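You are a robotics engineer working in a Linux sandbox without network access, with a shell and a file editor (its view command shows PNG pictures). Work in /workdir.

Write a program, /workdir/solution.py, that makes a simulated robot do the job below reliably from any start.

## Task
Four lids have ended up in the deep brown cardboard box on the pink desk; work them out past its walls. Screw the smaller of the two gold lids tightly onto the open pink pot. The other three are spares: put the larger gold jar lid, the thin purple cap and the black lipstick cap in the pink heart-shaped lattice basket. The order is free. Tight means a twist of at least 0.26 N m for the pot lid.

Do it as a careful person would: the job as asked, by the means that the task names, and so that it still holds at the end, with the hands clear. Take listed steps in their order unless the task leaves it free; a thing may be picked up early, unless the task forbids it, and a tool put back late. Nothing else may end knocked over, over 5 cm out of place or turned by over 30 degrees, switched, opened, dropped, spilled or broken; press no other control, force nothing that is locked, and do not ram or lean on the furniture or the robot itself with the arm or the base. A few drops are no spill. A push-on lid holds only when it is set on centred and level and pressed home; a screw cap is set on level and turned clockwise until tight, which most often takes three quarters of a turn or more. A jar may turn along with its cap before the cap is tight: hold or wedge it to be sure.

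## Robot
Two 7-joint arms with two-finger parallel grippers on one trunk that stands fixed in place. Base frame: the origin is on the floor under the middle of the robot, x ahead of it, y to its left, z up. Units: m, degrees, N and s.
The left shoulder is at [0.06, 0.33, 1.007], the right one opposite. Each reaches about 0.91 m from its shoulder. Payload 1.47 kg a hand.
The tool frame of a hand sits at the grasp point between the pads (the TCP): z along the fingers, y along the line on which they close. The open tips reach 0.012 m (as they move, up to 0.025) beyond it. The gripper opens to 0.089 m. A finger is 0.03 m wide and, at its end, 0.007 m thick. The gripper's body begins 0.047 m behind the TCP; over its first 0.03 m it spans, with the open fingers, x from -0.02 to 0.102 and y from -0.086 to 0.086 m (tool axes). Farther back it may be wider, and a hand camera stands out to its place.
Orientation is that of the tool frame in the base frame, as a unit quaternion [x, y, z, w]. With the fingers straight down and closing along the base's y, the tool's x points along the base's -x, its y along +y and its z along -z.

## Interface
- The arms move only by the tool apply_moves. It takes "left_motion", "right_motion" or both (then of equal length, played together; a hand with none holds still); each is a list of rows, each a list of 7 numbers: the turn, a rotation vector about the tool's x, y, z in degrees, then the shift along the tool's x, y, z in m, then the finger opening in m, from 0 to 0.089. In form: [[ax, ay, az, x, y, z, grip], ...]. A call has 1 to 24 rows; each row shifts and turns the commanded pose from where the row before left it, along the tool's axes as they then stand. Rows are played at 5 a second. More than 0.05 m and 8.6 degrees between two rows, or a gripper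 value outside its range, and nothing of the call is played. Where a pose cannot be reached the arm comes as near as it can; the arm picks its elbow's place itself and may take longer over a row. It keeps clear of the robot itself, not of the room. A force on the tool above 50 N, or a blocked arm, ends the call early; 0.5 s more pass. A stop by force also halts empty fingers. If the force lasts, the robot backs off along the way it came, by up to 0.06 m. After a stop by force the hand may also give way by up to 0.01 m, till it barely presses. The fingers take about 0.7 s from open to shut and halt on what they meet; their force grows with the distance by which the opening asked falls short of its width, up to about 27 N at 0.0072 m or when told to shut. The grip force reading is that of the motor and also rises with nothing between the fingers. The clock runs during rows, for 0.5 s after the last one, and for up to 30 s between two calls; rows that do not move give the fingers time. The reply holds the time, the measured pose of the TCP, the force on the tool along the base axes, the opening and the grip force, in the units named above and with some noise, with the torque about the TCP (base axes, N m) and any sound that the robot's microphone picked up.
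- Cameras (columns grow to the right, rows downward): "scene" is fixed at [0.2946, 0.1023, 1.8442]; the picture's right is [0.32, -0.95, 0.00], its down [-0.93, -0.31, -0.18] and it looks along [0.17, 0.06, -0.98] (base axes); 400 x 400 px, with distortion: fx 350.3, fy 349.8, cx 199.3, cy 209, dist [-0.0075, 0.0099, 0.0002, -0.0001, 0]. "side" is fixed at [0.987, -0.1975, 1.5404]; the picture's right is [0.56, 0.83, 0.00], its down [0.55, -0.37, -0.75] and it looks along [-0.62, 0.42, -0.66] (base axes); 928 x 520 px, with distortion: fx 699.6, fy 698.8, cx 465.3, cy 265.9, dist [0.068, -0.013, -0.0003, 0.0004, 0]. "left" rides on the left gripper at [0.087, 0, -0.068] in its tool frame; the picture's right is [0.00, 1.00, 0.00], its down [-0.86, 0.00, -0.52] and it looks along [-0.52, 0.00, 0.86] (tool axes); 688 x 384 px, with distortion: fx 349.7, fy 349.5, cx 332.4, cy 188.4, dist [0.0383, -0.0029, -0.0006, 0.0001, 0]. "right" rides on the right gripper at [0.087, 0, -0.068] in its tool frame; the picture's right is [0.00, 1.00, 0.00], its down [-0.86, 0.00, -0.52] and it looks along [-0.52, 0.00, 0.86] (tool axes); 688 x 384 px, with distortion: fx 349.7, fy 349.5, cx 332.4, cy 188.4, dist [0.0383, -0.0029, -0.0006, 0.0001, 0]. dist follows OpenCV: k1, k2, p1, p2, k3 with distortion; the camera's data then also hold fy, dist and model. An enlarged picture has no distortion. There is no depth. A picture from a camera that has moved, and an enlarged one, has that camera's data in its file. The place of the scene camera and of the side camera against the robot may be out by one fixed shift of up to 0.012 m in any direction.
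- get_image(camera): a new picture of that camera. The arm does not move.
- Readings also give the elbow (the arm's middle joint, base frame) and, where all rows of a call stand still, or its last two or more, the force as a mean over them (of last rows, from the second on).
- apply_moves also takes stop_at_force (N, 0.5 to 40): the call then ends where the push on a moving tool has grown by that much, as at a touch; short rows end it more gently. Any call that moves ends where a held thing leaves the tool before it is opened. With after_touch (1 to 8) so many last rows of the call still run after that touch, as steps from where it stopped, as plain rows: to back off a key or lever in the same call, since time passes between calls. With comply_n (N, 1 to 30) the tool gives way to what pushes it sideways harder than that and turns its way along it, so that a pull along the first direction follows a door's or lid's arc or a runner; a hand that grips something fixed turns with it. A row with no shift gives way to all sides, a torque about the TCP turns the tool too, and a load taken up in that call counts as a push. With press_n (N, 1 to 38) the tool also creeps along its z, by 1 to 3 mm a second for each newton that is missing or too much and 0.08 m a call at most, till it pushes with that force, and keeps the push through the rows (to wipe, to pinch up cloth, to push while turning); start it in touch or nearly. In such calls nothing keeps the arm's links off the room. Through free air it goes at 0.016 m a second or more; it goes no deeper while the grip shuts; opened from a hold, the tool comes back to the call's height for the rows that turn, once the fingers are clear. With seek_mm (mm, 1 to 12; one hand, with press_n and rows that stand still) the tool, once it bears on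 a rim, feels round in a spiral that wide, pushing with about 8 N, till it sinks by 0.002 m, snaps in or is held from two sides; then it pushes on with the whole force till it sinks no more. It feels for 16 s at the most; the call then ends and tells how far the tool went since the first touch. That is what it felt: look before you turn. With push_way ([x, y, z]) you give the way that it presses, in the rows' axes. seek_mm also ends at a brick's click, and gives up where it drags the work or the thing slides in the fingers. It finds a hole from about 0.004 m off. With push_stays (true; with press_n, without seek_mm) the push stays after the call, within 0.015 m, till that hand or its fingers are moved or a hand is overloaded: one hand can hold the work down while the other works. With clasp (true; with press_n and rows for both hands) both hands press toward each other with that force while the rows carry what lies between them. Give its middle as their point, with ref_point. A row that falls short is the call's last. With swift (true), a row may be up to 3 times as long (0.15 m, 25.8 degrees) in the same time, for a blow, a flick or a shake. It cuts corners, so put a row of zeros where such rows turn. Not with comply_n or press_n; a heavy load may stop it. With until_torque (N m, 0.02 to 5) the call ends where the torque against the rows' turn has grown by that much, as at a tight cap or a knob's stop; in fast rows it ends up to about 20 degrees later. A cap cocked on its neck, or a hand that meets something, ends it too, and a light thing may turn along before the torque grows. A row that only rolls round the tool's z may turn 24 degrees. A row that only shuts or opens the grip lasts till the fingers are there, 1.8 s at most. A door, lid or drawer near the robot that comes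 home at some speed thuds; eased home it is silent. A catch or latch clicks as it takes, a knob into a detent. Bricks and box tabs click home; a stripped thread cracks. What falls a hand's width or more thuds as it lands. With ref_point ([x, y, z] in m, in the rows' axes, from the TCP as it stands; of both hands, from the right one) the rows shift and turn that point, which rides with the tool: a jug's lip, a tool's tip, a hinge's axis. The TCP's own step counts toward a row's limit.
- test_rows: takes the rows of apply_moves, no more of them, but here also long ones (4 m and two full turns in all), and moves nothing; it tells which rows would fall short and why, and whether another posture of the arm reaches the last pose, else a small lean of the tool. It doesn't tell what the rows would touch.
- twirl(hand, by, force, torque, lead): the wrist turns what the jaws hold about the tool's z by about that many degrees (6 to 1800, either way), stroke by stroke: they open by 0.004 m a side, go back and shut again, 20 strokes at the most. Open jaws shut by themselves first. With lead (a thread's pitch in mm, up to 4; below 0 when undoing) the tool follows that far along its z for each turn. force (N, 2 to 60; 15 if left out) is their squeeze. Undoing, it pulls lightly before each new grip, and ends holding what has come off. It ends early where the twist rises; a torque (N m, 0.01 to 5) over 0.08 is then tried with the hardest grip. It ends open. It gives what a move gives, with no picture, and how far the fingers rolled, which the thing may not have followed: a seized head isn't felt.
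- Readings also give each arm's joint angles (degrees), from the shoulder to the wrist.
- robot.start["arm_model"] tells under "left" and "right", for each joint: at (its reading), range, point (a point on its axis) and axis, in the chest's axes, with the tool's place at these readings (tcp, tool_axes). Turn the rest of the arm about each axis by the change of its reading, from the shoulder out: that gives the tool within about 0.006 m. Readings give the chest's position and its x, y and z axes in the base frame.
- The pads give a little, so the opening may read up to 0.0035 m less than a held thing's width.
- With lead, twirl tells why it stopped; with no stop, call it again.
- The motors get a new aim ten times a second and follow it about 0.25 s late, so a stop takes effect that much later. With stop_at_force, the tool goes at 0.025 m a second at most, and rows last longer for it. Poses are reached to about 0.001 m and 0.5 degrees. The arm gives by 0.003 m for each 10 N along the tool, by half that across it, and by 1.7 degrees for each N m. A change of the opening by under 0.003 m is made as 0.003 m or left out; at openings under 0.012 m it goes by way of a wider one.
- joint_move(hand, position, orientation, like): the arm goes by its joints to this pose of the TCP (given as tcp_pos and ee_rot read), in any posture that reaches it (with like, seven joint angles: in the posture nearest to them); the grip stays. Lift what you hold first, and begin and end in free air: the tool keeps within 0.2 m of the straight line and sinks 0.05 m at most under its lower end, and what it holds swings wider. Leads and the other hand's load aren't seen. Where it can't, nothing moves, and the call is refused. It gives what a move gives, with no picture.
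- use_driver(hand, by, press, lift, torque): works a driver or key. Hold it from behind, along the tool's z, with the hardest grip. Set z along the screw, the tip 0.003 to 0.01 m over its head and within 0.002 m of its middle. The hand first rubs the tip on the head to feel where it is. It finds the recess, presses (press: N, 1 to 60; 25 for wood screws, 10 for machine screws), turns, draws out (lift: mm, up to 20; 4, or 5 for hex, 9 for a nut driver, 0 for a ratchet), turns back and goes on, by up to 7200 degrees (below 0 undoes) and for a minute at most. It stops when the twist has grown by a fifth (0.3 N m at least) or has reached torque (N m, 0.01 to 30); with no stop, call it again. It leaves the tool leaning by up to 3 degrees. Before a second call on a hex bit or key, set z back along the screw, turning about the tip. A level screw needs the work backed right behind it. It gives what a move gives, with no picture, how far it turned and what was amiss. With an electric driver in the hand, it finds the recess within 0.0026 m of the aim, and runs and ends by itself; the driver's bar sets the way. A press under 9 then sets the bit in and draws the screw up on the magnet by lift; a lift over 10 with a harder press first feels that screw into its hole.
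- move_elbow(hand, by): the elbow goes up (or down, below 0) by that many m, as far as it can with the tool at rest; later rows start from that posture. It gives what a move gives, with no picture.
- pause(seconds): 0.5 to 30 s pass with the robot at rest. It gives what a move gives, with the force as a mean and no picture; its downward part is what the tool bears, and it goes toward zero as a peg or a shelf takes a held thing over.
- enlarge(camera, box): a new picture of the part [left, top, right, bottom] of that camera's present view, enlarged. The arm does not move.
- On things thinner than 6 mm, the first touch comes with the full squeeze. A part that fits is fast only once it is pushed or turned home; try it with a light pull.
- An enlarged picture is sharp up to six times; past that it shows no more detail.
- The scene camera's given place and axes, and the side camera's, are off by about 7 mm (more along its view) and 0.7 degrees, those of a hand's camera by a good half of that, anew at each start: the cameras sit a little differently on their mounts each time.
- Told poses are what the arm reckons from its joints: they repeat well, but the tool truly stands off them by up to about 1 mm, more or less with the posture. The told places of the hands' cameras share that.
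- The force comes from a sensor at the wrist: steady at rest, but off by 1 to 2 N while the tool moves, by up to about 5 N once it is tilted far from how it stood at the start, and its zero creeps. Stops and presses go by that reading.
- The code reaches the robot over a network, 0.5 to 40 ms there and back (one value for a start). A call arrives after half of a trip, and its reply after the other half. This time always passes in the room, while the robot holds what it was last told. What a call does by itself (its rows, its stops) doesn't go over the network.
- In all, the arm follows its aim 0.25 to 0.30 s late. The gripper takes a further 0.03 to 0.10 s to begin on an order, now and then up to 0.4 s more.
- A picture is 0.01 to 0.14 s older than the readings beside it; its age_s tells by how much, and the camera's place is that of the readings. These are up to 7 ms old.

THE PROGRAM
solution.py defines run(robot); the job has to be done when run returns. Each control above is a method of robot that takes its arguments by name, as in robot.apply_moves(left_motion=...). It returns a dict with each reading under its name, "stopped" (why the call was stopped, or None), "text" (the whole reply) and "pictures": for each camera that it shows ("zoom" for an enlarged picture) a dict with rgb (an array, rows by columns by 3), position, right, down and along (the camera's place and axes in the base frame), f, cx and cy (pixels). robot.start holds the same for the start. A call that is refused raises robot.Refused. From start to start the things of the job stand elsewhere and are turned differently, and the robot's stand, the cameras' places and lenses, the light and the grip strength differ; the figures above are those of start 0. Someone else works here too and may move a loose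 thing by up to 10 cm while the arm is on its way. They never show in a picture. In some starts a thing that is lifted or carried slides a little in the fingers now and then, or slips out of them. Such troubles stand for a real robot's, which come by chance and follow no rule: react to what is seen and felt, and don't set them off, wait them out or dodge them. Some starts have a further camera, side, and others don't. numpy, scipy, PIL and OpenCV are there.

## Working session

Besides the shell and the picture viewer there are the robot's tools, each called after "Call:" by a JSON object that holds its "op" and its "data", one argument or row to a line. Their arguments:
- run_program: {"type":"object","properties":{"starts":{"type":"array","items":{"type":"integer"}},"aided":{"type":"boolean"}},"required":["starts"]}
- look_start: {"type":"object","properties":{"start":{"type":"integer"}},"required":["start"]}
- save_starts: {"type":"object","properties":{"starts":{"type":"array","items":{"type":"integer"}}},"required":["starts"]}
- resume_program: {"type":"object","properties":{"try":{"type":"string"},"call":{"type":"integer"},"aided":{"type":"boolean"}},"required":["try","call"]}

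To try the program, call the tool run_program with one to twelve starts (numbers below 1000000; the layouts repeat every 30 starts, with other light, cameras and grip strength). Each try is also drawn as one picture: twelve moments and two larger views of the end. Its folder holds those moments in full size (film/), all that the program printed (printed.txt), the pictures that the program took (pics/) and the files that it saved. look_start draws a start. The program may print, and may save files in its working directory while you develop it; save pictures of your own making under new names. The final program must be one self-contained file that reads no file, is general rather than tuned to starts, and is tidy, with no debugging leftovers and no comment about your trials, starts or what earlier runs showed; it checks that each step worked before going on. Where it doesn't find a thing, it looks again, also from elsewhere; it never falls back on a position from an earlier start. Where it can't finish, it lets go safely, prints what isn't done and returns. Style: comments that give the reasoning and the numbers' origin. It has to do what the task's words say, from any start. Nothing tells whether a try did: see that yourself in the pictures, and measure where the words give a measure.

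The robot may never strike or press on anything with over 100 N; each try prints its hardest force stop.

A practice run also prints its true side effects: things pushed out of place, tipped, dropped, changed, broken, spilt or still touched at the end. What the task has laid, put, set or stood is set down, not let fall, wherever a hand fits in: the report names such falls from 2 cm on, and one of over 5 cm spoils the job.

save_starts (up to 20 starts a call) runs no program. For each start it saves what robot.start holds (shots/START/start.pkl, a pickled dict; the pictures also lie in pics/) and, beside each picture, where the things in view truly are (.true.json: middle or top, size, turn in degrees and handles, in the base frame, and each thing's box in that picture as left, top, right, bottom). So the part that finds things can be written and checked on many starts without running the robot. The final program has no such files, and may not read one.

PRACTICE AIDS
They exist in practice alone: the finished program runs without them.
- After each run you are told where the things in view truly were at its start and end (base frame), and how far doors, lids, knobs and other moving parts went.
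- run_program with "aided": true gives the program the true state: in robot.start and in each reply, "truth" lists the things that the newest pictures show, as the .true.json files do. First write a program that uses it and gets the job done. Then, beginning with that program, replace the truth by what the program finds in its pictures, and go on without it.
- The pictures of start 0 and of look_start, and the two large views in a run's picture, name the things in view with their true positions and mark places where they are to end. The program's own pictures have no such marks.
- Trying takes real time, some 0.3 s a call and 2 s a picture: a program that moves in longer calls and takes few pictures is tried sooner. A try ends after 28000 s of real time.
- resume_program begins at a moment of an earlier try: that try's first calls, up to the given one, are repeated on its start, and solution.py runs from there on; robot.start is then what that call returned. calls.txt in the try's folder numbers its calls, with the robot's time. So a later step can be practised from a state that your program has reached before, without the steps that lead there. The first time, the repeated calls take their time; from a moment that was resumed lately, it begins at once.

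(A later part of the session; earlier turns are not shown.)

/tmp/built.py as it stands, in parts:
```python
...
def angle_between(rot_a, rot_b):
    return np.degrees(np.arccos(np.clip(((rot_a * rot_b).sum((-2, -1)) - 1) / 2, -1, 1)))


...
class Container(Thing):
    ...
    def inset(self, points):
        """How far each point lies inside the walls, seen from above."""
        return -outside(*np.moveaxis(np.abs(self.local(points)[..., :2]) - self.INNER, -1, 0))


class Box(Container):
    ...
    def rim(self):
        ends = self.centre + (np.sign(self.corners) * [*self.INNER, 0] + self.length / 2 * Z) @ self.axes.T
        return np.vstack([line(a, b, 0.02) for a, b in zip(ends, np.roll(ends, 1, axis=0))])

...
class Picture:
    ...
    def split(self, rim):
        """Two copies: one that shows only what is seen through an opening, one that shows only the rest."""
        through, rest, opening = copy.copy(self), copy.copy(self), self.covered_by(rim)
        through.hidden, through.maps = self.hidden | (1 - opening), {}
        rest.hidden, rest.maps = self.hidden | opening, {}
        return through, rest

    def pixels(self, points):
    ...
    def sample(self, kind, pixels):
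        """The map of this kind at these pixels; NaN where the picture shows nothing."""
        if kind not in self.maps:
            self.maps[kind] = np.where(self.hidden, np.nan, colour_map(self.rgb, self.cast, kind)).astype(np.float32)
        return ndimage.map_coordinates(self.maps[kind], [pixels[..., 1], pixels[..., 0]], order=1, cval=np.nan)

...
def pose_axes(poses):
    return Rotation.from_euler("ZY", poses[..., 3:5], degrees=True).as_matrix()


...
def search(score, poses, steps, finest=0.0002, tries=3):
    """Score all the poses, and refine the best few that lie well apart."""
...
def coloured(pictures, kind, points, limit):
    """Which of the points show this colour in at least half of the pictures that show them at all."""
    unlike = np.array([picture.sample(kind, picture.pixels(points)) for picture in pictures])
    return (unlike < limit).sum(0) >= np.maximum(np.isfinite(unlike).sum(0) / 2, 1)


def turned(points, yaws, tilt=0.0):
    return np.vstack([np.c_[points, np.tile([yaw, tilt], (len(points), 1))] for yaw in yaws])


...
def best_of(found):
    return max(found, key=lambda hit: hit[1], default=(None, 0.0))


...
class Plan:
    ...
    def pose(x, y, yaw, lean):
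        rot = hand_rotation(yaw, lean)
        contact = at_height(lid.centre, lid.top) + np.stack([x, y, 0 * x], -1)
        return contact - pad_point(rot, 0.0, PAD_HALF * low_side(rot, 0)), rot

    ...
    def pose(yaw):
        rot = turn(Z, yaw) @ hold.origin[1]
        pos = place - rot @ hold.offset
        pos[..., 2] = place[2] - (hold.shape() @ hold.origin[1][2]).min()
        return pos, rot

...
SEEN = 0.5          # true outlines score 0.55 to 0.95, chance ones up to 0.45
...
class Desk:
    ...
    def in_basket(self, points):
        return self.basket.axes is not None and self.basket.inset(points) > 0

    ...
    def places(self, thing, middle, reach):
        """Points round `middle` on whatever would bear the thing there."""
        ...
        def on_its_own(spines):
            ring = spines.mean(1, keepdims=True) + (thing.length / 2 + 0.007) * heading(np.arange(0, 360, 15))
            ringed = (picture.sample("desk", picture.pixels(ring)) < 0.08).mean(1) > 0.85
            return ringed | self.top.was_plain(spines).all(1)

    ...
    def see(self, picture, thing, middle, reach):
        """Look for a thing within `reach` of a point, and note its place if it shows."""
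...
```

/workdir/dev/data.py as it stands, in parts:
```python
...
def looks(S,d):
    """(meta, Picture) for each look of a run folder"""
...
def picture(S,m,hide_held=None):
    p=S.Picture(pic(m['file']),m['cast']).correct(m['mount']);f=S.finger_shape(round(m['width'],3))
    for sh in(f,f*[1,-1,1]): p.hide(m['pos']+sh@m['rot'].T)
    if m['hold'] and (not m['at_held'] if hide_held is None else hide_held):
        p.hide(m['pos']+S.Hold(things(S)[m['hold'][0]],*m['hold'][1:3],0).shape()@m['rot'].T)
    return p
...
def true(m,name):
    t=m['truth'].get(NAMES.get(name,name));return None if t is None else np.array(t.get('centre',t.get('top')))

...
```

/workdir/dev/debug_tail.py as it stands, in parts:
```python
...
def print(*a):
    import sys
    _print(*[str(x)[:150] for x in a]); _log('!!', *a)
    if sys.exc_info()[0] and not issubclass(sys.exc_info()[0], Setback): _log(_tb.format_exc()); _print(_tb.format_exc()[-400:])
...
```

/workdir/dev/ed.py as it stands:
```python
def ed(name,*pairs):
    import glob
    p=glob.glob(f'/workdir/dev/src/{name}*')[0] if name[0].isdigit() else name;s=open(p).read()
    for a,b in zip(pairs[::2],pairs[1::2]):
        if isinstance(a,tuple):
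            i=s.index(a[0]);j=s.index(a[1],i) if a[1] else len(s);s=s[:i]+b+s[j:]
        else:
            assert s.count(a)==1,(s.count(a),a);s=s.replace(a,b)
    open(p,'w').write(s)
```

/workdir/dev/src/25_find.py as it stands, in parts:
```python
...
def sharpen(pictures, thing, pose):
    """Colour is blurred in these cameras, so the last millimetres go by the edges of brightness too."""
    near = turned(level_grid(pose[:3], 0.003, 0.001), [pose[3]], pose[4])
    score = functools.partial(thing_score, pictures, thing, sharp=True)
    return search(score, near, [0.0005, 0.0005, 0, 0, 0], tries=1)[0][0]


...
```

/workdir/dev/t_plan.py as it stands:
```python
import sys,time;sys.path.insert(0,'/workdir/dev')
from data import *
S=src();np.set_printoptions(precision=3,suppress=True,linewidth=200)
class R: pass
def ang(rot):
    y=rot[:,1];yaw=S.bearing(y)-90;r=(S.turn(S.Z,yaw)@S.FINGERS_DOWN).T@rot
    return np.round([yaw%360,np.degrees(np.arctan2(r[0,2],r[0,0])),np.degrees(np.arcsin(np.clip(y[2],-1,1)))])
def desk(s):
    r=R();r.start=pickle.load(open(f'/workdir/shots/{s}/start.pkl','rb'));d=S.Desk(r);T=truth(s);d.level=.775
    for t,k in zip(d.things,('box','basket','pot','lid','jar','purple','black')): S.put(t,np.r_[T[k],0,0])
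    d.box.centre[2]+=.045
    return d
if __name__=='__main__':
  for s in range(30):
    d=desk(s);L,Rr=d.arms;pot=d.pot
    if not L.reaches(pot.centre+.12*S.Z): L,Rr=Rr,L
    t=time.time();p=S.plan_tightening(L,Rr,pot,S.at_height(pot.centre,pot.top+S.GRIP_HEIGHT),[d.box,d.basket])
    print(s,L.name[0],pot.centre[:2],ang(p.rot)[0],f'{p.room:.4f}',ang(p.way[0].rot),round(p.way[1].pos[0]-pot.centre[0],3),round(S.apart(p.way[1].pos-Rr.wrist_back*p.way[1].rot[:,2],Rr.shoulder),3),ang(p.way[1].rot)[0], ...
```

```bash
cd /workdir; python3 - <<'E'
import sys;sys.path.insert(0,'dev')
from ed import ed
ed('50',('        if pose is None or thing is not self.pot_lid and','    def see('),'''        if pose is None:
            return pose, score
        stowed = thing is not self.pot_lid and self.in_basket(pose[:3])
        if black:
            spine = pose[:3] + np.outer([-0.3, 0, 0.3], thing.length * pose_axes(pose)[:, 2])
            believed = score > SURE and (stowed or on_its_own(spine[None])[0])
        else:
            believed = score > SURE or stowed or thing.colour != "gold"
        return (pose, score) if believed else (None, 0.0)

''',
'''        """Other things on the desk have gold and black patches too, so outside the basket those colours have to
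        score more. The black cap also has to be seen from steeply above, and to be no part of something else:
        desk shows all round it, or showed at first where it is now."""''',
'''        """Other things on the desk have gold and black patches too, and the basket has dark corners, so those
        colours have to score more. On the open desk the black cap also has to be seen from steeply above, and
        to be no part of something else: desk shows all round it, or showed at first where it is now."""''',
"CLEAR = 0.7 ","SURE = 0.6          # chance ones of black or gold score up to 0.55 among the other things on the desk\nCLEAR = 0.7 ")
E
cat > dev/t_sl.py <<'E'
import sys,time;sys.path.insert(0,'/workdir/dev')
from t_plan import *
from multiprocessing import Pool
import functools
def one(dd):
    s=int(dd.split('start')[-1]);L=looks(S,dd);d=desk(s%30);out=[];seen=[]
    for m in L:
        c=true(m,'lipstick cap')
        if not np.any(m['mount']) or not m['file'] or m['hold'] or c is None: continue
        d.level=m['level']
        for t in d.things: t.centre,t.axes=m['things'][t.name]
        if d.box.inset(c)<0: continue
        tilt=m['truth']['lipstick cap']['tilt'];lying=60<tilt<120
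        if not lying and m['n']%3: continue
        if any(np.linalg.norm(m['pos']-a)<.005 and S.angle_between(m['rot'],b)<3 and np.linalg.norm(c-e)<.002 for a,b,e in seen): continue
        seen.append((m['pos'],m['rot'],c))
        p=picture(S,m).split(d.box.rim())[0];t=d.caps[1];px=p.pixels(c)
        if not np.isfinite(p.sample('green',px[None]))[0]: continue
        pl=d.places(t,c,.04);pl=pl[d.box.inset(pl)>0];score=functools.partial(S.thing_score,[p],t)
        st=pl[S.coloured([p],'hueless',pl+t.length*S.Z,.5)];ly=pl[S.coloured([p],'hueless',pl+t.radius*S.Z,.5)]
        a=S.best_of(S.search(score,S.turned(st+t.length/2*S.Z,[0]),[.003,.003,0,0,0]));b=S.best_of(S.search(score,S.turned(ly+t.radius*S.Z,range(0,180,15),90),[.003,.003,0,6,0]))
        out.append(dict(run=dd,n=m['n'],lying=lying,st=a,ly=b,c=c,high=m['pos'][2]>.98))
    return out
if __name__=='__main__':
    D=[d for a in sys.argv[1:] for d in sorted(glob.glob('/workdir/runs/'+a)) if os.path.exists(d+'/looks.pkl')]
    with Pool(2) as P: R=sum(P.map(one,D,1),[])
    pickle.dump(R,open('/tmp/sl.pkl','wb'))
    for ly in(0,1):
        for hi in(1,0):
            r=[x for x in R if x['lying']==ly and x['high']==hi and max(x['st'][1],x['ly'][1])>.5]
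            df=np.sort([x['st'][1]-x['ly'][1] for x in r]);print('lying',ly,'high',hi,len(r),df[:8] if not ly else df[-12:])
E
time OMP_NUM_THREADS=1 python3 dev/t_sl.py '034_*' '031_*' '028_*' '02[0-6]_*'
```

```text
lying 0 high 1 112 [0.225 0.231 0.236 0.237 0.256 0.274 0.275 0.277]
lying 0 high 0 74 [0.082 0.142 0.189 0.196 0.23  0.238 0.24  0.242]
lying 1 high 1 43 [-0.048 -0.044 -0.038 -0.035 -0.03  -0.029 -0.029 -0.028 -0.007 -0.004  0.006  0.02 ]
lying 1 high 0 26 [-0.076 -0.059 -0.038 -0.013  0.006  0.007  0.017  0.131  0.141  0.159  0.172  0.243]
real	0m12.325s
user	0m21.120s
sys	0m2.765s
```

```bash
cd /workdir; python3 - <<'E'
import sys;sys.path.insert(0,'dev')
from ed import ed
ed('25',('    found = search(score, turned(standing','def spot_again'),'''    pose, best = best_of(search(score, turned(standing + thing.length / 2 * Z, [0]), [0.003, 0.003, 0, 0, 0]))
    if thing.length > 3 * thing.radius:
        lying = places[coloured(pictures, kind, places + thing.radius * Z, limit)]
        rival = best_of(search(score, turned(lying + thing.radius * Z, range(0, 180, 15), 90), [0.003, 0.003, 0, 6, 0]))
        # One end of the lying black cap scores as well as all of it; when it does stand, that scores 0.2 more.
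        if rival[1] > max(best - 0.1 * (thing.colour == "black"), min(best, SEEN)):
            pose, best = rival
    return (None if pose is None else sharpen(pictures, thing, pose)), best


''')
E
grep -n "^SEEN\|^SURE\|^CLEAR\|^BASKET_SEEN\|^STILL" dev/src/*; sed -n 1,8p dev/src/25_find.py; cat dev/x.py
```

```text
dev/src/50_desk.py:3:SEEN = 0.5          # true outlines score 0.55 to 0.95, chance ones up to 0.45
dev/src/50_desk.py:4:SURE = 0.6          # chance ones of black or gold score up to 0.55 among the other things on the desk
dev/src/50_desk.py:5:CLEAR = 0.7         # no wrong pose of the right thing scores this much from above
dev/src/50_desk.py:6:BASKET_SEEN = 0.3   # its true edges score 0.35 to 0.6, chance ones up to 0.27
dev/src/50_desk.py:7:STILL_THERE = 0.6   # this share of those scores is enough at the very place where a thing was before
# ---------------------------------------------------------------------------- finding things
# A pose is a row of five numbers: x, y, z of the middle, then the yaw and the tilt of the axis in degrees.


def pose_axes(poses):
    return Rotation.from_euler("ZY", poses[..., 3:5], degrees=True).as_matrix()


_full = _run
def _run(robot):
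    key = min(_MODES, key=lambda k: np.linalg.norm(np.array(k) - robot.start['left_tcp_pos']))
    mode = _MODES[key] if np.linalg.norm(np.array(key) - robot.start['left_tcp_pos']) < .003 else 'full'
    _log('mode', mode)
    global TRIES
    if mode.startswith('drop'):
        TRIES = 6
        rng = np.random.default_rng(int(robot.start['left_tcp_pos'][0] * 1e4) + int(mode[8:] or 0))
        budget = dict(zip(('jar lid', 'lipstick cap', 'purple cap', 'pot lid'), map(int, mode[4:8])))
        play, go = Arm.play, Job.go
        def dropping(arm, rows, **options):
            if _STATE.get('going') and arm.hold and len(rows) > 6 and budget[arm.hold.thing.name] > 0:
                budget[arm.hold.thing.name] -= 1
                k = int((len(rows) - 3) * (rng.uniform(0, .4) if rng.random() < .7 else rng.uniform(.4, .85)))
                _log('> DROP', arm.hold.thing.name, k, len(rows)); w = min(arm.hold.width + .008, .089)
                rows = rows[:k] + [r[:6] + [w] for r in rows[k:k + 2]] + [[0] * 6 + [w]] * 2 + arm.still(5)
                rows = rows
                for first in range(0, len(rows), 24): arm.readings.update(arm.robot.apply_moves(**{arm.name + '_motion': rows[first:first + 24]}))
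                return arm.check_hold()
            return play(arm, rows, **options)
        def going(job, *a, **k):
            _STATE['going'] = True
            try: return go(job, *a, **k)
            finally: _STATE['going'] = False
        Arm.play, Job.go = dropping, going
        Job.run_down = Job.tighten = lambda *a: None
        return _full(robot)
    if mode == 'full': return _full(robot)
    job = Job(robot); desk = job.desk
    if mode.startswith('hold'):
        global _POT; _POT = {'A': np.array([.35, .038]), 'B': np.array([.407, -.239]), 'C': np.array([.391, -.141]), 'D': np.array([.462, .146])}[mode[4]]
        return _hold(job, mode)
    job.begin()
    put(desk.basket, np.r_[desk.box.centre[:2] + [.093, .367], desk.level, 0, 0])
    if mode == 'flip':
        def flip():
            arm = desk.other(desk.basket_arm); desk.locate(arm, desk.pot_lid); job.pick(arm, desk.pot_lid, (0, 0, 0))
            job.turn_over(arm); job.put_back(desk.other(arm)); desk.pot_lid.upturned = None
        job.attempt('flip', flip)
    if mode == 'loose':
        run_down = job.run_down
        def skip(arm):
            job.run_down = run_down; job.turned = 1; job.withdraw(arm)
        job.run_down = skip
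    if mode == 'off':
        hover = job.hover
        def trial(arm, thing, planner):
            plan = hover(arm, thing, planner)
            if thing is desk.pot:
                thing.centre = thing.centre + [.004, .003, 0]; arm.hold.offset = arm.hold.offset + [0, 0, -.005]
            return plan
        job.hover = trial
    if mode.startswith('tilt'):
        hover2 = job.hover
        def trial2(arm, thing, planner):
            plan = hover2(arm, thing, planner)
            if thing is desk.pot and not _STATE.get('tilted'):
                _STATE['tilted'] = True; plan.rot = plan.rot @ turn(Y, float(mode[4:]))
            return plan
        job.hover = trial2
    job.attempt('pot', job.close_pot)

def _hold(job, mode):
    desk = job.desk; pot = desk.pot; desk.level = .775; rng = np.random.default_rng(1)
    box, places = {'holdA': ((.52, .02), [(.35, .038), (.376, -.036), (.354, .15), (.35, .038), (.36, -.12), (.35, -.05), (.45, -.17), (.38, .17)]),
                   'holdB': ((.57, -.08), [(.407, -.239), (.413, -.103), (.40, -.18), (.39, .05), (.47, -.28), (.44, .1), (.52, .1), (.407, -.239)]),
                   'holdC': ((.57, -.03), [(.391, -.141), (.404, .113), (.42, -.016), (.39, 0), (.45, .15), (.45, -.22), (.42, .105), (.391, -.141)]),
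                   'holdD': ((.62, .02), [(.462, .146), (.443, .133), (.473, -.037), (.45, -.1), (.5, .19), (.52, -.17), (.6, -.17), (.443, .133)])}[mode]
    put(desk.box, np.r_[box, .82, 0, 0]); put(desk.basket, np.r_[box[0] + .093, box[1] + .367, .775, 0, 0])
    up = .03 * Z
    for place in places:
        put(pot, np.r_[place, .797, 0, 0]); _log('> PLACE', place)
        turner, holder = desk.arms
        turner.failed, holder.failed = [], []
        try:
            turner.park()
            holder.travel(at_height(pot.centre, 1.005), hand_rotation(bearing(pot.centre - holder.shoulder) - 180 + rng.uniform(-140, 140)), 1.005); holder.park()
            plan = plan_tightening(turner, holder, pot, at_height(pot.centre, pot.top + GRIP_HEIGHT), desk.known(pot))
            lifted, holding = plan.way; out = -holding.rot[:, 2]
            job.go(turner, plan.pos + up + .01 * Z, plan.rot)
            job.stand_by(holder, holding if apart(holding.pos + .15 * out, _POT) > .12 else Plan(holding.pos + up, holding.rot))
            turner.glide(lifted.pos + up, lifted.rot)
            holder.glide(holding.pos + up, holding.rot)
            _log('   off', np.linalg.norm(holder.pos - holding.pos - up), angle_between(holder.rot, holding.rot))
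            for arm, rows in ((turner, [[0, 0, 40, 0, 0, 0, .06]]), (holder, holder.rows([(holding.pos, holding.rot)]))): arm.robot.test_rows(**{arm.name + '_motion': rows})
            holder.glide(holding.pos + .12 * out + up, holding.rot)
            turner.glide(plan.pos + up + .01 * Z, plan.rot)
            holder.park()
        except Setback as e: print(place, e); holder.park()
```

```bash
cd /workdir; ls dev/src; wc -l dev/src/*; cat dev/build.py; cat dev/mk.py
```

```text
00_head.py
10_geometry.py
15_shapes.py
20_picture.py
25_find.py
30_plan.py
40_arm.py
50_desk.py
60_job.py
   14 dev/src/00_head.py
   68 dev/src/10_geometry.py
  161 dev/src/15_shapes.py
  175 dev/src/20_picture.py
  185 dev/src/25_find.py
  289 dev/src/30_plan.py
  207 dev/src/40_arm.py
  275 dev/src/50_desk.py
  425 dev/src/60_job.py
 1799 total
import glob,sys
txt='\n\n'.join(open(f).read() for f in sorted(glob.glob('/workdir/dev/src/*.py')))
if 'final' not in sys.argv: txt+=open('/workdir/dev/debug_tail.py').read()
for a in sys.argv[1:]:
    if a.endswith('.py'): txt+=open(a).read()
compile(txt,'solution.py','exec');open('/workdir/solution.py','w').write(txt);print(txt.count('\n'),'lines')
# mk.py start=mode ... : builds solution.py with dev/x.py and a table of modes per start
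import sys,pickle,subprocess
M={}
for a in sys.argv[1:]:
    s,m=a.split('=');M[tuple(round(v,3) for v in pickle.load(open(f'/workdir/shots/{s}/start.pkl','rb'))['left_tcp_pos'])]=m
open('/tmp/modes.py','w').write(f'\n_MODES = {M!r}\n'+open('/workdir/dev/x.py').read())
subprocess.run(['python3','/workdir/dev/build.py','/tmp/modes.py'])
```

```bash
cd /workdir; python3 dev/build.py final; cat solution.py | sed -n 1,620p
```

```text
1815 lines
"""Take four lids out of a cardboard box: one is screwed onto its pot, three go into a basket."""

import contextlib
import copy
import functools
import itertools
from dataclasses import dataclass

import cv2
import numpy as np
from scipy import ndimage
from scipy.optimize import least_squares
from scipy.spatial.distance import cdist
from scipy.spatial.transform import Rotation


# ---------------------------------------------------------------------------- geometry

X, Y, Z = np.eye(3)
FINGERS_DOWN = np.diag([-1.0, 1.0, -1.0])


def turn(axis, degrees):
    """The rotation about an axis; like most functions here it also works on whole arrays of values."""
    return Rotation.from_rotvec(np.asarray(degrees, float)[..., None] * axis, degrees=True).as_matrix()


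def rotate(rot, v):
    return (rot @ v[..., None])[..., 0]


def unit(v):
    return v / np.linalg.norm(v, axis=-1, keepdims=True)


def bearing(v):
    return np.degrees(np.arctan2(v[..., 1], v[..., 0]))


def heading(degrees):
    return turn(Z, degrees)[..., 0]


def wrap(degrees):
    return (degrees + 180.0) % 360.0 - 180.0


def at_height(point, z):
    return np.array([point[0], point[1], z])


def apart(a, b):
    """Level distance between two points."""
    return np.hypot(a[..., 0] - b[..., 0], a[..., 1] - b[..., 1])


def hand_rotation(yaw, lean=0.0, roll=0.0):
    """At yaw 0 the hand's camera is on the robot's side; a lean above 0 raises the camera's side."""
    return turn(Z, yaw) @ FINGERS_DOWN @ turn(Y, lean) @ turn(X, roll)


def angle_between(rot_a, rot_b):
    return np.degrees(np.arccos(np.clip(((rot_a * rot_b).sum((-2, -1)) - 1) / 2, -1, 1)))


def swing_between(rot_a, rot_b):
    """The shortest turn that brings one tool z onto the other, as a rotation vector."""
    axis = np.cross(rot_a[:, 2], rot_b[:, 2])
    return unit(axis + 1e-12) * np.arctan2(np.linalg.norm(axis), rot_a[:, 2] @ rot_b[:, 2])


def spin_between(rot_a, rot_b):
    """The turn round the tool's z that is left over after that swing, in degrees."""
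    return bearing(rot_a.T @ Rotation.from_rotvec(-swing_between(rot_a, rot_b)).apply(rot_b[:, 0]))


def line(a, b, step):
    a, b = np.asarray(a, float), np.asarray(b, float)
    return np.linspace(a, b, int(np.linalg.norm(b - a) / step) + 2)


def level_grid(middle, reach, step):
    offsets = np.arange(-round(reach / step), round(reach / step) + 1) * step
    return middle + np.stack(np.meshgrid(offsets, offsets, [0.0]), -1).reshape(-1, 3)


# ---------------------------------------------------------------------------- the things and the hand


def outside(a, b):
    """Signed distance from a corner, given the signed distances from its two faces."""
    return np.hypot(np.maximum(a, 0), np.maximum(b, 0)) + np.minimum(np.maximum(a, b), 0)


class Thing:
    """Something of known shape. `centre` and `axes` (z along it) say where it was last seen, if at all.
    Each kind has gap(points): the distance of each point from it, below zero inside it."""

    centre = axes = None

    def local(self, points):
        return (points - self.centre) @ self.axes


class Cylinder(Thing):
    """A lid, a cap or the pot. `corners` trace the outline by which it is found in a picture."""

    def __init__(self, name, colour, width, length, coloured_width=None):
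        self.name, self.colour, self.width, self.radius, self.length = name, colour, width, width / 2, length
        self.corners = (coloured_width or width) / 2 * heading(np.arange(0, 360, 15))
        self.flat = length < self.radius
        self.upturned = None  # whether a lid lies hollow side up, once that has been felt

    @property
    def lying(self):
        return abs(self.axes[2, 2]) < 0.5

    @property
    def low(self):
        return self.flat or self.lying

    @property
    def top(self):
        return self.centre[2] + (self.surface() @ self.axes[2]).max()

    def surface(self):
        """Points on both rims and half way between them, in its own axes."""
        rim = self.radius * unit(self.corners)
        return np.vstack([rim + share * self.length * Z for share in (-0.5, 0, 0.5)])

    def gap(self, points):
        local = self.local(points)
        return outside(np.hypot(local[..., 0], local[..., 1]) - self.radius, np.abs(local[..., 2]) - self.length / 2)


class Container(Thing):
    FLOOR = 0.004

    def inset(self, points):
        """How far each point lies inside the walls, seen from above."""
        return -outside(*np.moveaxis(np.abs(self.local(points)[..., :2]) - self.INNER, -1, 0))


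class Box(Container):
    """The cardboard box: 0.18 x 0.24 x 0.09 m outside, of 4 mm card; `centre` is half way up."""

    name, colour, length = "box", "brown", 0.09
    INNER, WALL = np.array([0.086, 0.116]), 0.004
    corners = np.array([[1, 1, 0], [-1, 1, 0], [-1, -1, 0], [1, -1, 0]]) * [0.09, 0.12, 0]

    @property
    def top(self):
        return self.centre[2] + self.length / 2

    def rim(self):
        ends = self.centre + (np.sign(self.corners) * [*self.INNER, 0] + self.length / 2 * Z) @ self.axes.T
        return np.vstack([line(a, b, 0.02) for a, b in zip(ends, np.roll(ends, 1, axis=0))])

    def gap(self, points):
        return outside(np.abs(self.inset(points) + self.WALL / 2) - self.WALL / 2, points[..., 2] - self.top)


class Basket(Container):
    """The lattice basket, long along its own y; `centre` is the middle of its foot. Its end walls are
    low, and its long walls rise from their height in half an ellipse with a solid rim."""

    name = "basket"
    INNER, WALL = np.array([0.042, 0.0725]), 0.007
    OUTER = np.array([0.049, 0.077])
    END_HEIGHT = 0.075
    ARCH_RISE = 0.056

    @property
    def top(self):
        return self.centre[2] + self.END_HEIGHT + self.ARCH_RISE

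    def gap(self, points):
        x, y, z = np.moveaxis(self.local(points), -1, 0)
        x, y, rise = np.abs(x), np.abs(y), np.maximum(z - self.END_HEIGHT, 0)
        past_arch = (np.hypot(y / self.OUTER[1], rise / self.ARCH_RISE) - 1) * self.ARCH_RISE
        long_walls = outside(np.maximum(self.INNER[0] - x, x - self.OUTER[0]), past_arch)
        end_walls = outside(np.maximum(self.INNER[1] - y, y - self.OUTER[1]),
                            np.maximum(x - self.OUTER[0], z - self.END_HEIGHT))
        return np.minimum(long_walls, end_walls)

    def edges(self):
        """Points on the edges of its rims and of its floor, and the way each edge runs there."""
        angle = np.radians(np.linspace(15, 165, 21))
        arch = np.c_[0 * angle, self.OUTER[1] * np.cos(angle), self.END_HEIGHT + self.ARCH_RISE * np.sin(angle)]
        curves = []
        for x, y in (self.INNER, self.OUTER, -self.INNER, -self.OUTER):
            curves += [arch + [x, 0, 0], line([-0.036, y, self.END_HEIGHT], [0.036, y, self.END_HEIGHT], 0.008)]
        for x, y in (self.INNER + 0.001, -self.INNER - 0.001):
            curves += [line([x, -0.06, self.FLOOR], [x, 0.06, self.FLOOR], 0.008),
                       line([-0.036, y, self.FLOOR], [0.036, y, self.FLOOR], 0.008)]
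        return np.vstack(curves), unit(np.vstack([np.gradient(curve, axis=0) for curve in curves]))


class Walls:
    """A container as an obstacle to work at a place: all that lies beyond its walls from there counts as solid."""

    def __init__(self, container, place):
        self.container, self.top, self.inside = container, container.top, container.inset(place) > 0

    def gap(self, points):
        inset = self.container.inset(points)
        return outside(inset if self.inside else -inset - self.container.WALL, points[..., 2] - self.top)


FULL_OPENING = 0.089


def linkage(opening):
    """The fingers ride on 55 mm links hinged 35 mm beside the tool's axis, 91 mm behind the TCP.
    Gives the links' angle and the tool z of the fingertips, which reach further as they shut."""
    angle = np.arccos((opening / 2 - 0.009) / 0.055)
    return angle, 0.055 * np.sin(angle) - 0.030


def slab(outline, half, across):
    """Points on an outline of (sideways, z) corners, drawn out by +-half along tool axis `across`."""
    edge = np.vstack([line(a, b, 0.006)[:-1] for a, b in zip(outline, outline[1:] + outline[:1])])
    return np.vstack([np.insert(edge, across, offset, axis=1) for offset in line(-half, half, 0.009)])


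@functools.cache
def finger_shape(opening):
    """The finger on the tool's +y side with its link, as measured in the hand's own pictures."""
    angle, tip = linkage(opening)
    pad = opening / 2
    joint = (0.041 + 0.055 * np.cos(angle), tip - 0.058)
    knuckle = (0.035 + 0.056 * np.cos(angle - 0.445), 0.056 * np.sin(angle - 0.445) - 0.091)
    finger = [(pad, tip), (pad + 0.007, tip), (pad + 0.007, tip - 0.009), (pad + 0.0135, tip - 0.009),
              (pad + 0.016, tip - 0.045), joint, (pad, tip - 0.045)]
    return np.vstack([slab(finger, 0.016, 0), slab([joint, knuckle, (0.04, -0.094)], 0.007, 0)])


@functools.cache
def hand_shape(opening):
    """Points on the whole hand in tool axes: fingers, body, camera, its stalk and the plug opposite."""
    finger = finger_shape(opening)
    body = [(-0.023, -0.047), (0.023, -0.047), (0.0375, -0.15), (-0.0375, -0.15)]
    camera = [(0.080, -0.078), (0.104, -0.064), (0.115, -0.085), (0.092, -0.098)]
    stalk = [(0.035, -0.115), (0.085, -0.086)]
    plug = [(-0.03, -0.081), (-0.059, -0.081), (-0.059, -0.118)]
    return np.vstack([finger, finger * [1, -1, 1], slab(body, 0.052, 1), slab(camera, 0.013, 1),
                      slab(stalk, 0.005, 1), slab(plug, 0.02, 1)])


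# ---------------------------------------------------------------------------- pictures

DESK_PINK = (0.52, 0.10)  # log(red/green) and log(blue/green) of the desk in neutral light


class Picture:
    """A camera picture that maps between pixels and the base frame."""

    def __init__(self, data, cast=None):
        self.rgb = np.ascontiguousarray(data["rgb"], np.uint8)
        self.cast = colour_cast(self.rgb) if cast is None else cast
        self.focal = np.array([data["f"], data.get("fy", data["f"])])
        self.middle = np.array([data["cx"], data["cy"]])
        self.lens = np.array(data.get("dist", np.zeros(5)), float)
        self.told = (np.array(data["position"], float),
                     Rotation.from_matrix(np.array([data["right"], data["down"], data["along"]]).T).as_matrix())
        self.place, self.axes = self.told
        self.hidden = np.zeros(self.rgb.shape[:2], np.uint8)
        self.maps = {}

    def correct(self, error):
        """Apply a mounting error: a shift (m) and a turn (rad), both in the camera's own axes."""
        place, axes = self.told
        self.place, self.axes = place + axes @ error[:3], axes @ Rotation.from_rotvec(error[3:]).as_matrix()
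        return self

    def covered_by(self, points):
        """The pixels that a convex body covers."""
        hull = cv2.convexHull(self.pixels(points).round().astype(np.int32))
        return cv2.fillConvexPoly(np.zeros(self.hidden.shape, np.uint8), hull, 1)

    def hide(self, points):
        """Leave out what a finger or a load covers, and 7 pixels round it."""
        ahead = points[(points - self.place) @ self.axes[:, 2] > 0.03]
        self.hidden |= cv2.dilate(self.covered_by(ahead), disc(15))

    def split(self, rim):
        """Two copies: one that shows only what is seen through an opening, one that shows only the rest."""
        through, rest, opening = copy.copy(self), copy.copy(self), self.covered_by(rim)
        through.hidden, through.maps = self.hidden | (1 - opening), {}
        rest.hidden, rest.maps = self.hidden | opening, {}
        return through, rest

    def pixels(self, points):
        local = (points - self.place) @ self.axes
        # Far outside the picture the lens formula folds back, so such points are held at its border.
        x, y = np.moveaxis(np.clip(local[..., :2] / np.maximum(local[..., 2:], 1e-3), -1.5, 1.5), -1, 0)
        k1, k2, p1, p2, k3 = self.lens
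        r2 = x * x + y * y
        radial = 1 + r2 * (k1 + r2 * (k2 + r2 * k3))
        return np.stack([x * radial + 2 * p1 * x * y + p2 * (r2 + 2 * x * x),
                         y * radial + 2 * p2 * x * y + p1 * (r2 + 2 * y * y)], -1) * self.focal + self.middle

    def own_rays(self, pixels):
        matrix = np.array([[self.focal[0], 0, self.middle[0]], [0, self.focal[1], self.middle[1]], [0, 0, 1]])
        flat = cv2.undistortPoints(np.asarray(pixels, float).reshape(-1, 1, 2), matrix, self.lens)[:, 0]
        return unit(np.c_[flat, np.ones(len(flat))])

    def size_of(self, length, point):
        return length * self.focal[0] / max((point - self.place) @ self.axes[:, 2], 0.05)

    def sample(self, kind, pixels):
        """The map of this kind at these pixels; NaN where the picture shows nothing."""
        if kind not in self.maps:
            self.maps[kind] = np.where(self.hidden, np.nan, colour_map(self.rgb, self.cast, kind)).astype(np.float32)
        return ndimage.map_coordinates(self.maps[kind], [pixels[..., 1], pixels[..., 0]], order=1, cval=np.nan)

    def change(self, kind, pixels, step):
        """By how much that map rises from one step before these pixels to one step past them."""
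        return self.sample(kind, pixels + step) - self.sample(kind, pixels - step)


def disc(size):
    return cv2.getStructuringElement(cv2.MORPH_ELLIPSE, (size, size))


def log_colours(rgb, blur=0.8, offset=6.0):
    """The logarithms of red/green, of blue/green and of green. The two ratios hardly change in a shadow;
    the blur and the offset keep the grain of dark pixels down."""
    red, green, blue = np.moveaxis(np.log(cv2.GaussianBlur(rgb.astype(np.float32), (0, 0), blur) + offset), -1, 0)
    return red - green, blue - green, green


def colour_cast(rgb):
    """What the light and the camera add to the two ratios, judged by the desk's pink."""
    reddish, bluish, _ = log_colours(rgb)
    desk = (reddish > 0.3) & (reddish + bluish > 0.3) & (rgb[..., 0] > 70) & (rgb.max(-1) < 240)
    return np.median([reddish[desk], bluish[desk]], axis=1) - DESK_PINK if desk.mean() > 0.02 else np.zeros(2)


def colour_map(rgb, cast, kind):
    """How unlike the named colour each pixel is; the numbers are each paint's ratios in neutral light."""
    dark = kind in ("black", "hueless")
    reddish, bluish, green = log_colours(rgb, 1.2, 1.5) if dark else log_colours(rgb)
    reddish, bluish = reddish - cast[0], bluish - cast[1]
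    if dark:
        hue = np.hypot(np.maximum(np.abs(reddish - 0.2) - 0.15, 0), bluish - 0.03)
        shade = cv2.morphologyEx(green, cv2.MORPH_OPEN, disc(9))  # without the narrow highlight along a glossy cap
        if kind == "black":
            return np.minimum(hue, 0.6) + np.maximum(shade - np.log(10), 0) / 2
        return cv2.dilate(hue + np.maximum(shade - np.log(70), 0) / 2, disc(5))  # without the seams between two colours
    if kind == "gold":  # card is nearly as yellow, but darker; a highlight washes the yellow out, but outshines card
        yellow = np.clip(-bluish, 0, 1)
< truncated lines 354-359 >
... its shaded side
        return np.hypot(np.maximum(np.abs(reddish - 0.45 * bluish) - 0.1, 0), np.minimum(bluish - 0.5, 0))
    if kind == "white":
        return np.hypot(np.hypot(reddish - 0.03, bluish + 0.08), 0.5 * np.minimum(green - np.log(130), 0))
    if kind == "desk":  # glare fades its pink toward white; no shadow on it is as dark as its image in black gloss
        least = 0.35 * np.clip((np.log(200) - green) / 0.5, 0, 1)
        off_hue = np.hypot(np.minimum(reddish - least, 0), np.maximum(np.abs(bluish - reddish / 5) - 0.08, 0))
        return off_hue + np.maximum(np.log(30) - green, 0)
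    if kind == "pink":
        return np.hypot(np.minimum(reddish - 0.3, 0), np.minimum(bluish + 0.08, 0))
    return np.exp(green) if kind == "green" else green


def shared_features(pictures, middle):
    """Match features between each two pictures. All are first redrawn as the level through `middle`
    would look from straight above, so that one feature has the same look and nearly the same place in all.
    Gives for each match the numbers of the two pictures, and the two rays in their cameras' own axes."""
    step = 0.001
    plan = level_grid(middle, 0.42, step).reshape(841, 841, 3)
    sift = cv2.SIFT_create(contrastThreshold=0.015)
    features = []
    for number, picture in enumerate(pictures):
        view = picture.sample("green", picture.pixels(plan))
        clear = cv2.erode(np.isfinite(view).astype(np.uint8), np.ones((13, 13)))
        view = np.nan_to_num(view).clip(0, 255).astype(np.uint8)
        upright = [cv2.KeyPoint(*pt, size, 0, 0, octave)
                   for pt, size, octave in {(k.pt, k.size, k.octave) for k in sift.detect(view, clear)}]
        keys, looks = sift.compute(view, upright)
        if len(keys) > 10:
            # OpenCV's SIFT reports its points a quarter of a pixel too far right and down.
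            places = plan[0, 0] + np.array([[k.pt[0] - 0.25, k.pt[1] - 0.25, 0] for k in keys]) * step
            features.append((number, places, picture.own_rays(picture.pixels(places)), looks))
    numbers, rays = [], []
    for (a, places_a, rays_a, looks_a), (b, places_b, rays_b, looks_b) in itertools.combinations(features, 2):
        unlike = cdist(looks_a, looks_b) + 1000 * (cdist(places_a, places_b) > 0.08)
        best, second = np.sort(unlike, axis=1)[:, :2].T
        good = (best < 0.8 * second) & (best < 280)
        numbers += [(a, b)] * good.sum()
        rays.append(np.stack([rays_a[good], rays_b[unlike.argmin(1)[good]]], 1))
    return np.array(numbers), np.concatenate(rays)


def mounting_errors(views, middle):
    """How each hand camera truly sits on its mount, from the rule that the rays to one feature must meet.
    `views` holds each camera's pictures. They are solved together, since one may see little but plain desk."""
    pictures = [picture.correct(np.zeros(6)) for own in views for picture in own]
    cameras = np.repeat(range(len(views)), [len(own) for own in views])
    numbers, rays = shared_features(pictures, middle)
    told_places, told_axes = (np.array(part) for part in zip(*(picture.told for picture in pictures)))
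    # The unknowns count in units of their told spread: first each mount's, then each arm pose's.
    spread = np.repeat([[0.003, 0.005]] * len(views) + [[0.0004, 0.0007]] * len(pictures), 3, axis=1)

    def misses(unknowns):
        errors = unknowns.reshape(-1, 6) * spread
        errors = errors[cameras] + errors[len(views):]
        places = (told_places + rotate(told_axes, errors[:, :3]))[numbers]
        axes = (told_axes @ Rotation.from_rotvec(errors[:, 3:]).as_matrix())[numbers]
        base = unit(places[:, 1] - places[:, 0])
        across = np.cross(base[:, None], rotate(axes, rays))
        skew = (np.cross(across[:, 0], across[:, 1]) * base).sum(1)
        return pictures[0].focal[0] * skew / np.linalg.norm(across, axis=(1, 2))

    unknowns = np.zeros(spread.size)
    for scale in (8.0, 4.0, 2.0, 1.0, 0.7, 0.5, 0.5):  # pixels; false matches lose their weight step by step
        weight = 1 / (1 + (misses(unknowns) / scale) ** 2) / min(scale, 1.0)
        unknowns = least_squares(lambda u: np.r_[weight * misses(u), u], unknowns, method="lm").x
    return (unknowns.reshape(-1, 6) * spread)[:len(views)]


# ---------------------------------------------------------------------------- finding things
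# A pose is a row of five numbers: x, y, z of the middle, then the yaw and the tilt of the axis in degrees.


def pose_axes(poses):
    return Rotation.from_euler("ZY", poses[..., 3:5], degrees=True).as_matrix()


def put(thing, pose):
    thing.centre, thing.axes = pose[:3].copy(), pose_axes(pose)


def last_pose(thing):
    lying = abs(thing.axes[2, 2]) < 0.5
    return np.r_[thing.centre, bearing(thing.axes[:, 2 if lying else 0]), 90 * lying]


def outline_score(pictures, solid, poses, width, sharp=False, end_only=False):
    """For each pose, how much more the solid's colour shows just inside its outline than just outside:
    the mean round the outline and over the pictures, from -1 to 1. `width` is how far it looks, in m."""
    axes = pose_axes(poses)
    corners = solid.corners
    following = np.roll(corners, -1, axis=0)
    outward = unit(np.cross(following - corners, Z))
    shares = (np.arange(48 // len(corners)) + 0.5)[:, None, None, None] / (48 // len(corners))
    total = 0.0
    for picture in pictures:
        eye = np.einsum("nj,njk->nk", picture.place - poses[:, :3], axes)
        # A side that faces the camera adds its far edge to the outline, any other side its near edge.
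        facing = eye @ outward.T > (corners * outward).sum(1)
        way = np.where(eye[:, 2:] > 0, 1.0, -1.0)
        levels = np.repeat(np.where(facing & (not end_only), -way, way) * solid.length / 2, 2, axis=1)
        ring = np.stack([corners, following], 1).reshape(-1, 3) + levels[..., None] * Z
        start = picture.pixels(poses[:, None, :3] + np.einsum("njk,nmk->nmj", axes, ring))
        run = np.roll(start, -1, axis=1) - start
        length = np.linalg.norm(run, axis=-1)
        out = run[..., ::-1] * [-1, 1] * (way / np.maximum(length, 1e-9))[..., None]
        spots = start + shares * run
        wide = out * max(1.5, picture.size_of(max(width, 0.0025), poses[:, :3].mean(0)))
        contrast = np.tanh(picture.change(solid.colour, spots, wide) / 0.35)
        if sharp:
            contrast = contrast + np.sqrt(np.abs(picture.change("green", spots, out)) / 40 + 0.05)
        shown = np.maximum((np.isfinite(contrast).mean(0) * length).sum(1), 0.7 * length.sum(1) + 1e-9)
        total += (np.nan_to_num(contrast).mean(0) * length).sum(1) / shown
    return total / len(pictures)


def climb(score, pose, steps, finest=0.0002):
    """Improve a pose by trying its neighbours, in ever smaller steps. Gives the pose and its score."""
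    steps = np.array(steps, float)
    around = np.array(list(itertools.product(*[(0, -1, 1) if step else (0,) for step in steps])))
    while True:
        for _ in range(8):
            scores = score(pose + around * steps, steps[:3].max())
            pose = pose + around[scores.argmax()] * steps
            if scores.argmax() == 0:
                break
        if steps[:3].max() <= finest:
            return pose, scores.max()
        steps /= 2


def search(score, poses, steps, finest=0.0002, tries=3):
    """Score all the poses, and refine the best few that lie well apart."""
    if not len(poses):
        return []
    scores = np.concatenate([score(poses[k:k + 1000], max(steps[:3])) for k in range(0, len(poses), 1000)])
    found = []
    while len(found) < tries and np.isfinite(scores.max()):
        pose = poses[scores.argmax()]
        found.append(climb(score, pose, steps, finest))
        scores[np.linalg.norm(poses[:, :3] - pose[:3], axis=1) < 3 * max(steps[:3])] = -np.inf
    return found


def coloured(pictures, kind, points, limit):
    """Which of the points show this colour in at least half of the pictures that show them at all."""
    unlike = np.array([picture.sample(kind, picture.pixels(points)) for picture in pictures])
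    return (unlike < limit).sum(0) >= np.maximum(np.isfinite(unlike).sum(0) / 2, 1)


def turned(points, yaws, tilt=0.0):
    return np.vstack([np.c_[points, np.tile([yaw, tilt], (len(points), 1))] for yaw in yaws])


def thing_score(pictures, thing, poses, width, sharp=False):
    """A glossy side mirrors the floor, so the top's outline counts too; the pot is told by its balm alone."""
    lying = poses[0, 4] > 60
    ends = [True] if thing.colour == "white" else [False] if thing.colour == "purple" or lying else [False, True]
    score = np.mean([outline_score(pictures, thing, poses, width, sharp, end_only) for end_only in ends], axis=0)
    if thing.colour != "black" or sharp:
        return score
    # A shadow can be as dark as the black cap, but it keeps the hue of what it falls on.
    shares = np.linspace(-0.3, 0.3, 5) if lying else np.array([0.5])
    spine = poses[:, None, :3] + shares[:, None] * thing.length * pose_axes(poses)[:, None, :, 2]
    hues = np.array([picture.sample("hueless", picture.pixels(spine)) for picture in pictures])
    return score * np.nan_to_num(np.clip((0.5 - hues) / 0.2, 0, 1)).mean((0, 2))


def best_of(found):
    return max(found, key=lambda hit: hit[1], default=(None, 0.0))


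def spot_cylinder(pictures, thing, places):
    """The best pose of a thing that stands or lies on one of these places, and its score."""
    score = functools.partial(thing_score, pictures, thing)
    kind, limit = {"gold": ("gold", 0.6), "black": ("hueless", 0.5)}.get(thing.colour, (thing.colour, 0.25))
    standing = places[coloured(pictures, kind, places + thing.length * Z, limit)]
    pose, best = best_of(search(score, turned(standing + thing.length / 2 * Z, [0]), [0.003, 0.003, 0, 0, 0]))
    if thing.length > 3 * thing.radius:
        lying = places[coloured(pictures, kind, places + thing.radius * Z, limit)]
        rival = best_of(search(score, turned(lying + thing.radius * Z, range(0, 180, 15), 90), [0.003, 0.003, 0, 6, 0]))
        # One end of the lying black cap scores as well as all of it; when it does stand, that scores 0.2 more.
        if rival[1] > max(best - 0.1 * (thing.colour == "black"), min(best, SEEN)):
            pose, best = rival
    return (None if pose is None else sharpen(pictures, thing, pose)), best


def spot_again(pictures, thing):
    """The best pose of a thing right by its last one, and its score."""
    last = last_pose(thing)
    pose, score = climb(functools.partial(thing_score, pictures, thing), last, [0.002, 0.002, 0, 4 * thing.lying, 0])
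    return sharpen(pictures, thing, pose), score * (apart(pose, last) < 0.006)


def sharpen(pictures, thing, pose):
    """Colour is blurred in these cameras, so the last millimetres go by the edges of brightness too."""
    near = turned(level_grid(pose[:3], 0.003, 0.001), [pose[3]], pose[4])
    score = functools.partial(thing_score, pictures, thing, sharp=True)
    return search(score, near, [0.0005, 0.0005, 0, 0, 0], tries=1)[0][0]


def spot_box(pictures, box, middles, steps, finest):
    """The best pose of the box with its centre near one of these points, and its score."""
    score = functools.partial(outline_score, pictures, box)
    return best_of(search(score, turned(middles, range(0, 180, 15)), steps, finest))


def edge_score(picture, basket, poses, width):
    """For each pose, how much more the brightness changes across the basket's edges than along them.
    Its pink is the desk's, so it is told by its long clean edges among the short ones of the lattice.
    At least three quarters of them show that pink, which sets it apart from other open boxes."""
    points, ways = basket.edges()
    spots, ahead = (picture.pixels(poses[:, None, :3] + np.einsum("njk,mk->nmj", pose_axes(poses), p))
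                    for p in (points, points + 0.001 * ways))
    along = unit(ahead - spots + 1e-9) * max(1.2, picture.size_of(width, poses[:, :3].mean(0)))
    change = [np.tanh(np.abs(picture.change("light", spots, way)) / 0.3) for way in (along[..., ::-1] * [-1, 1], along)]
    contrast = change[0] - change[1]
    shown = np.maximum(np.isfinite(contrast).sum(1), 0.7 * len(points))
    pink = (picture.sample("desk", spots) < 0.08).sum(1) / shown
    return np.nansum(contrast, axis=1) / shown * np.minimum(pink / 0.75, 1)


def likely_poses(picture, basket, middle, reach):
    """A rough edge score for every place within reach and every yaw; gives the best place for each yaw.
    In the picture redrawn as one level would look from straight above, to move the basket is only to shift."""
    step, border = 0.002, 50
    plan = level_grid(middle, reach + border * step, step)
    plan = plan.reshape(round(len(plan) ** 0.5), -1, 3)
    points, ways = basket.edges()
    levels, slopes = (points[:, 2] / 0.004).round() * 0.004, {}
    for z in set(levels):
        light, unlike = (picture.sample(kind, picture.pixels(plan + z * Z)) for kind in ("light", "desk"))
        slopes[z] = np.nan_to_num(np.dstack(np.gradient(light)[::-1])) * (unlike < 0.08)[..., None]
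    poses = []
    for yaw in range(0, 180, 4):
        axes, total = turn(Z, yaw), 0.0
        for z, slope in slopes.items():
            change = np.tanh(np.abs(slope @ axes[:2, :2].astype(np.float32)) / 0.15)
            contrast = change[..., 0] - change[..., 1]
            for point, way in zip(points[levels == z], ways[levels == z]):
                x, y, _ = (axes @ point / step).round().astype(int)
                total += contrast[border + y:y - border, border + x:x - border] * (-1 if way[0] else 1)
        poses.append(np.r_[plan[border:-border, border:-border].reshape(-1, 3)[total.argmax()], yaw, 0])
    return np.array(poses)


def spot_basket(picture, basket, middle, reach):
    """The best pose near `middle`, and its score. The inner edge of a rim can pass for the outer one, so the
    best pose's neighbours are searched again, and a new pose has to be clearly better than the last one."""
    score, steps = functools.partial(edge_score, picture, basket), [0.002, 0.002, 0, 2, 0]
    pose, _ = best_of(search(score, likely_poses(picture, basket, middle, reach), steps, tries=5))
    fresh = best_of(search(score, turned(level_grid(pose[:3], 0.01, 0.002), pose[3] + np.array([-3, 0, 3])), steps))
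    again = (None, -1.0) if basket.axes is None else climb(score, last_pose(basket), steps)
    return fresh if fresh[1] > again[1] + 0.04 else again


# ---------------------------------------------------------------------------- planning
# The hand comes down and goes up vertically and all obstacles stand on the desk, so a plan only
# needs checking at its lowest pose. Each merit counts in metres of room round the hand.

AMPLE = 0.012       # more room than this is no better: the pictures place things to about 2 mm
PAD_HALF = 0.016    # half a finger's width
FLOOR_GAP = 0.003   # left under the shut fingertips
```

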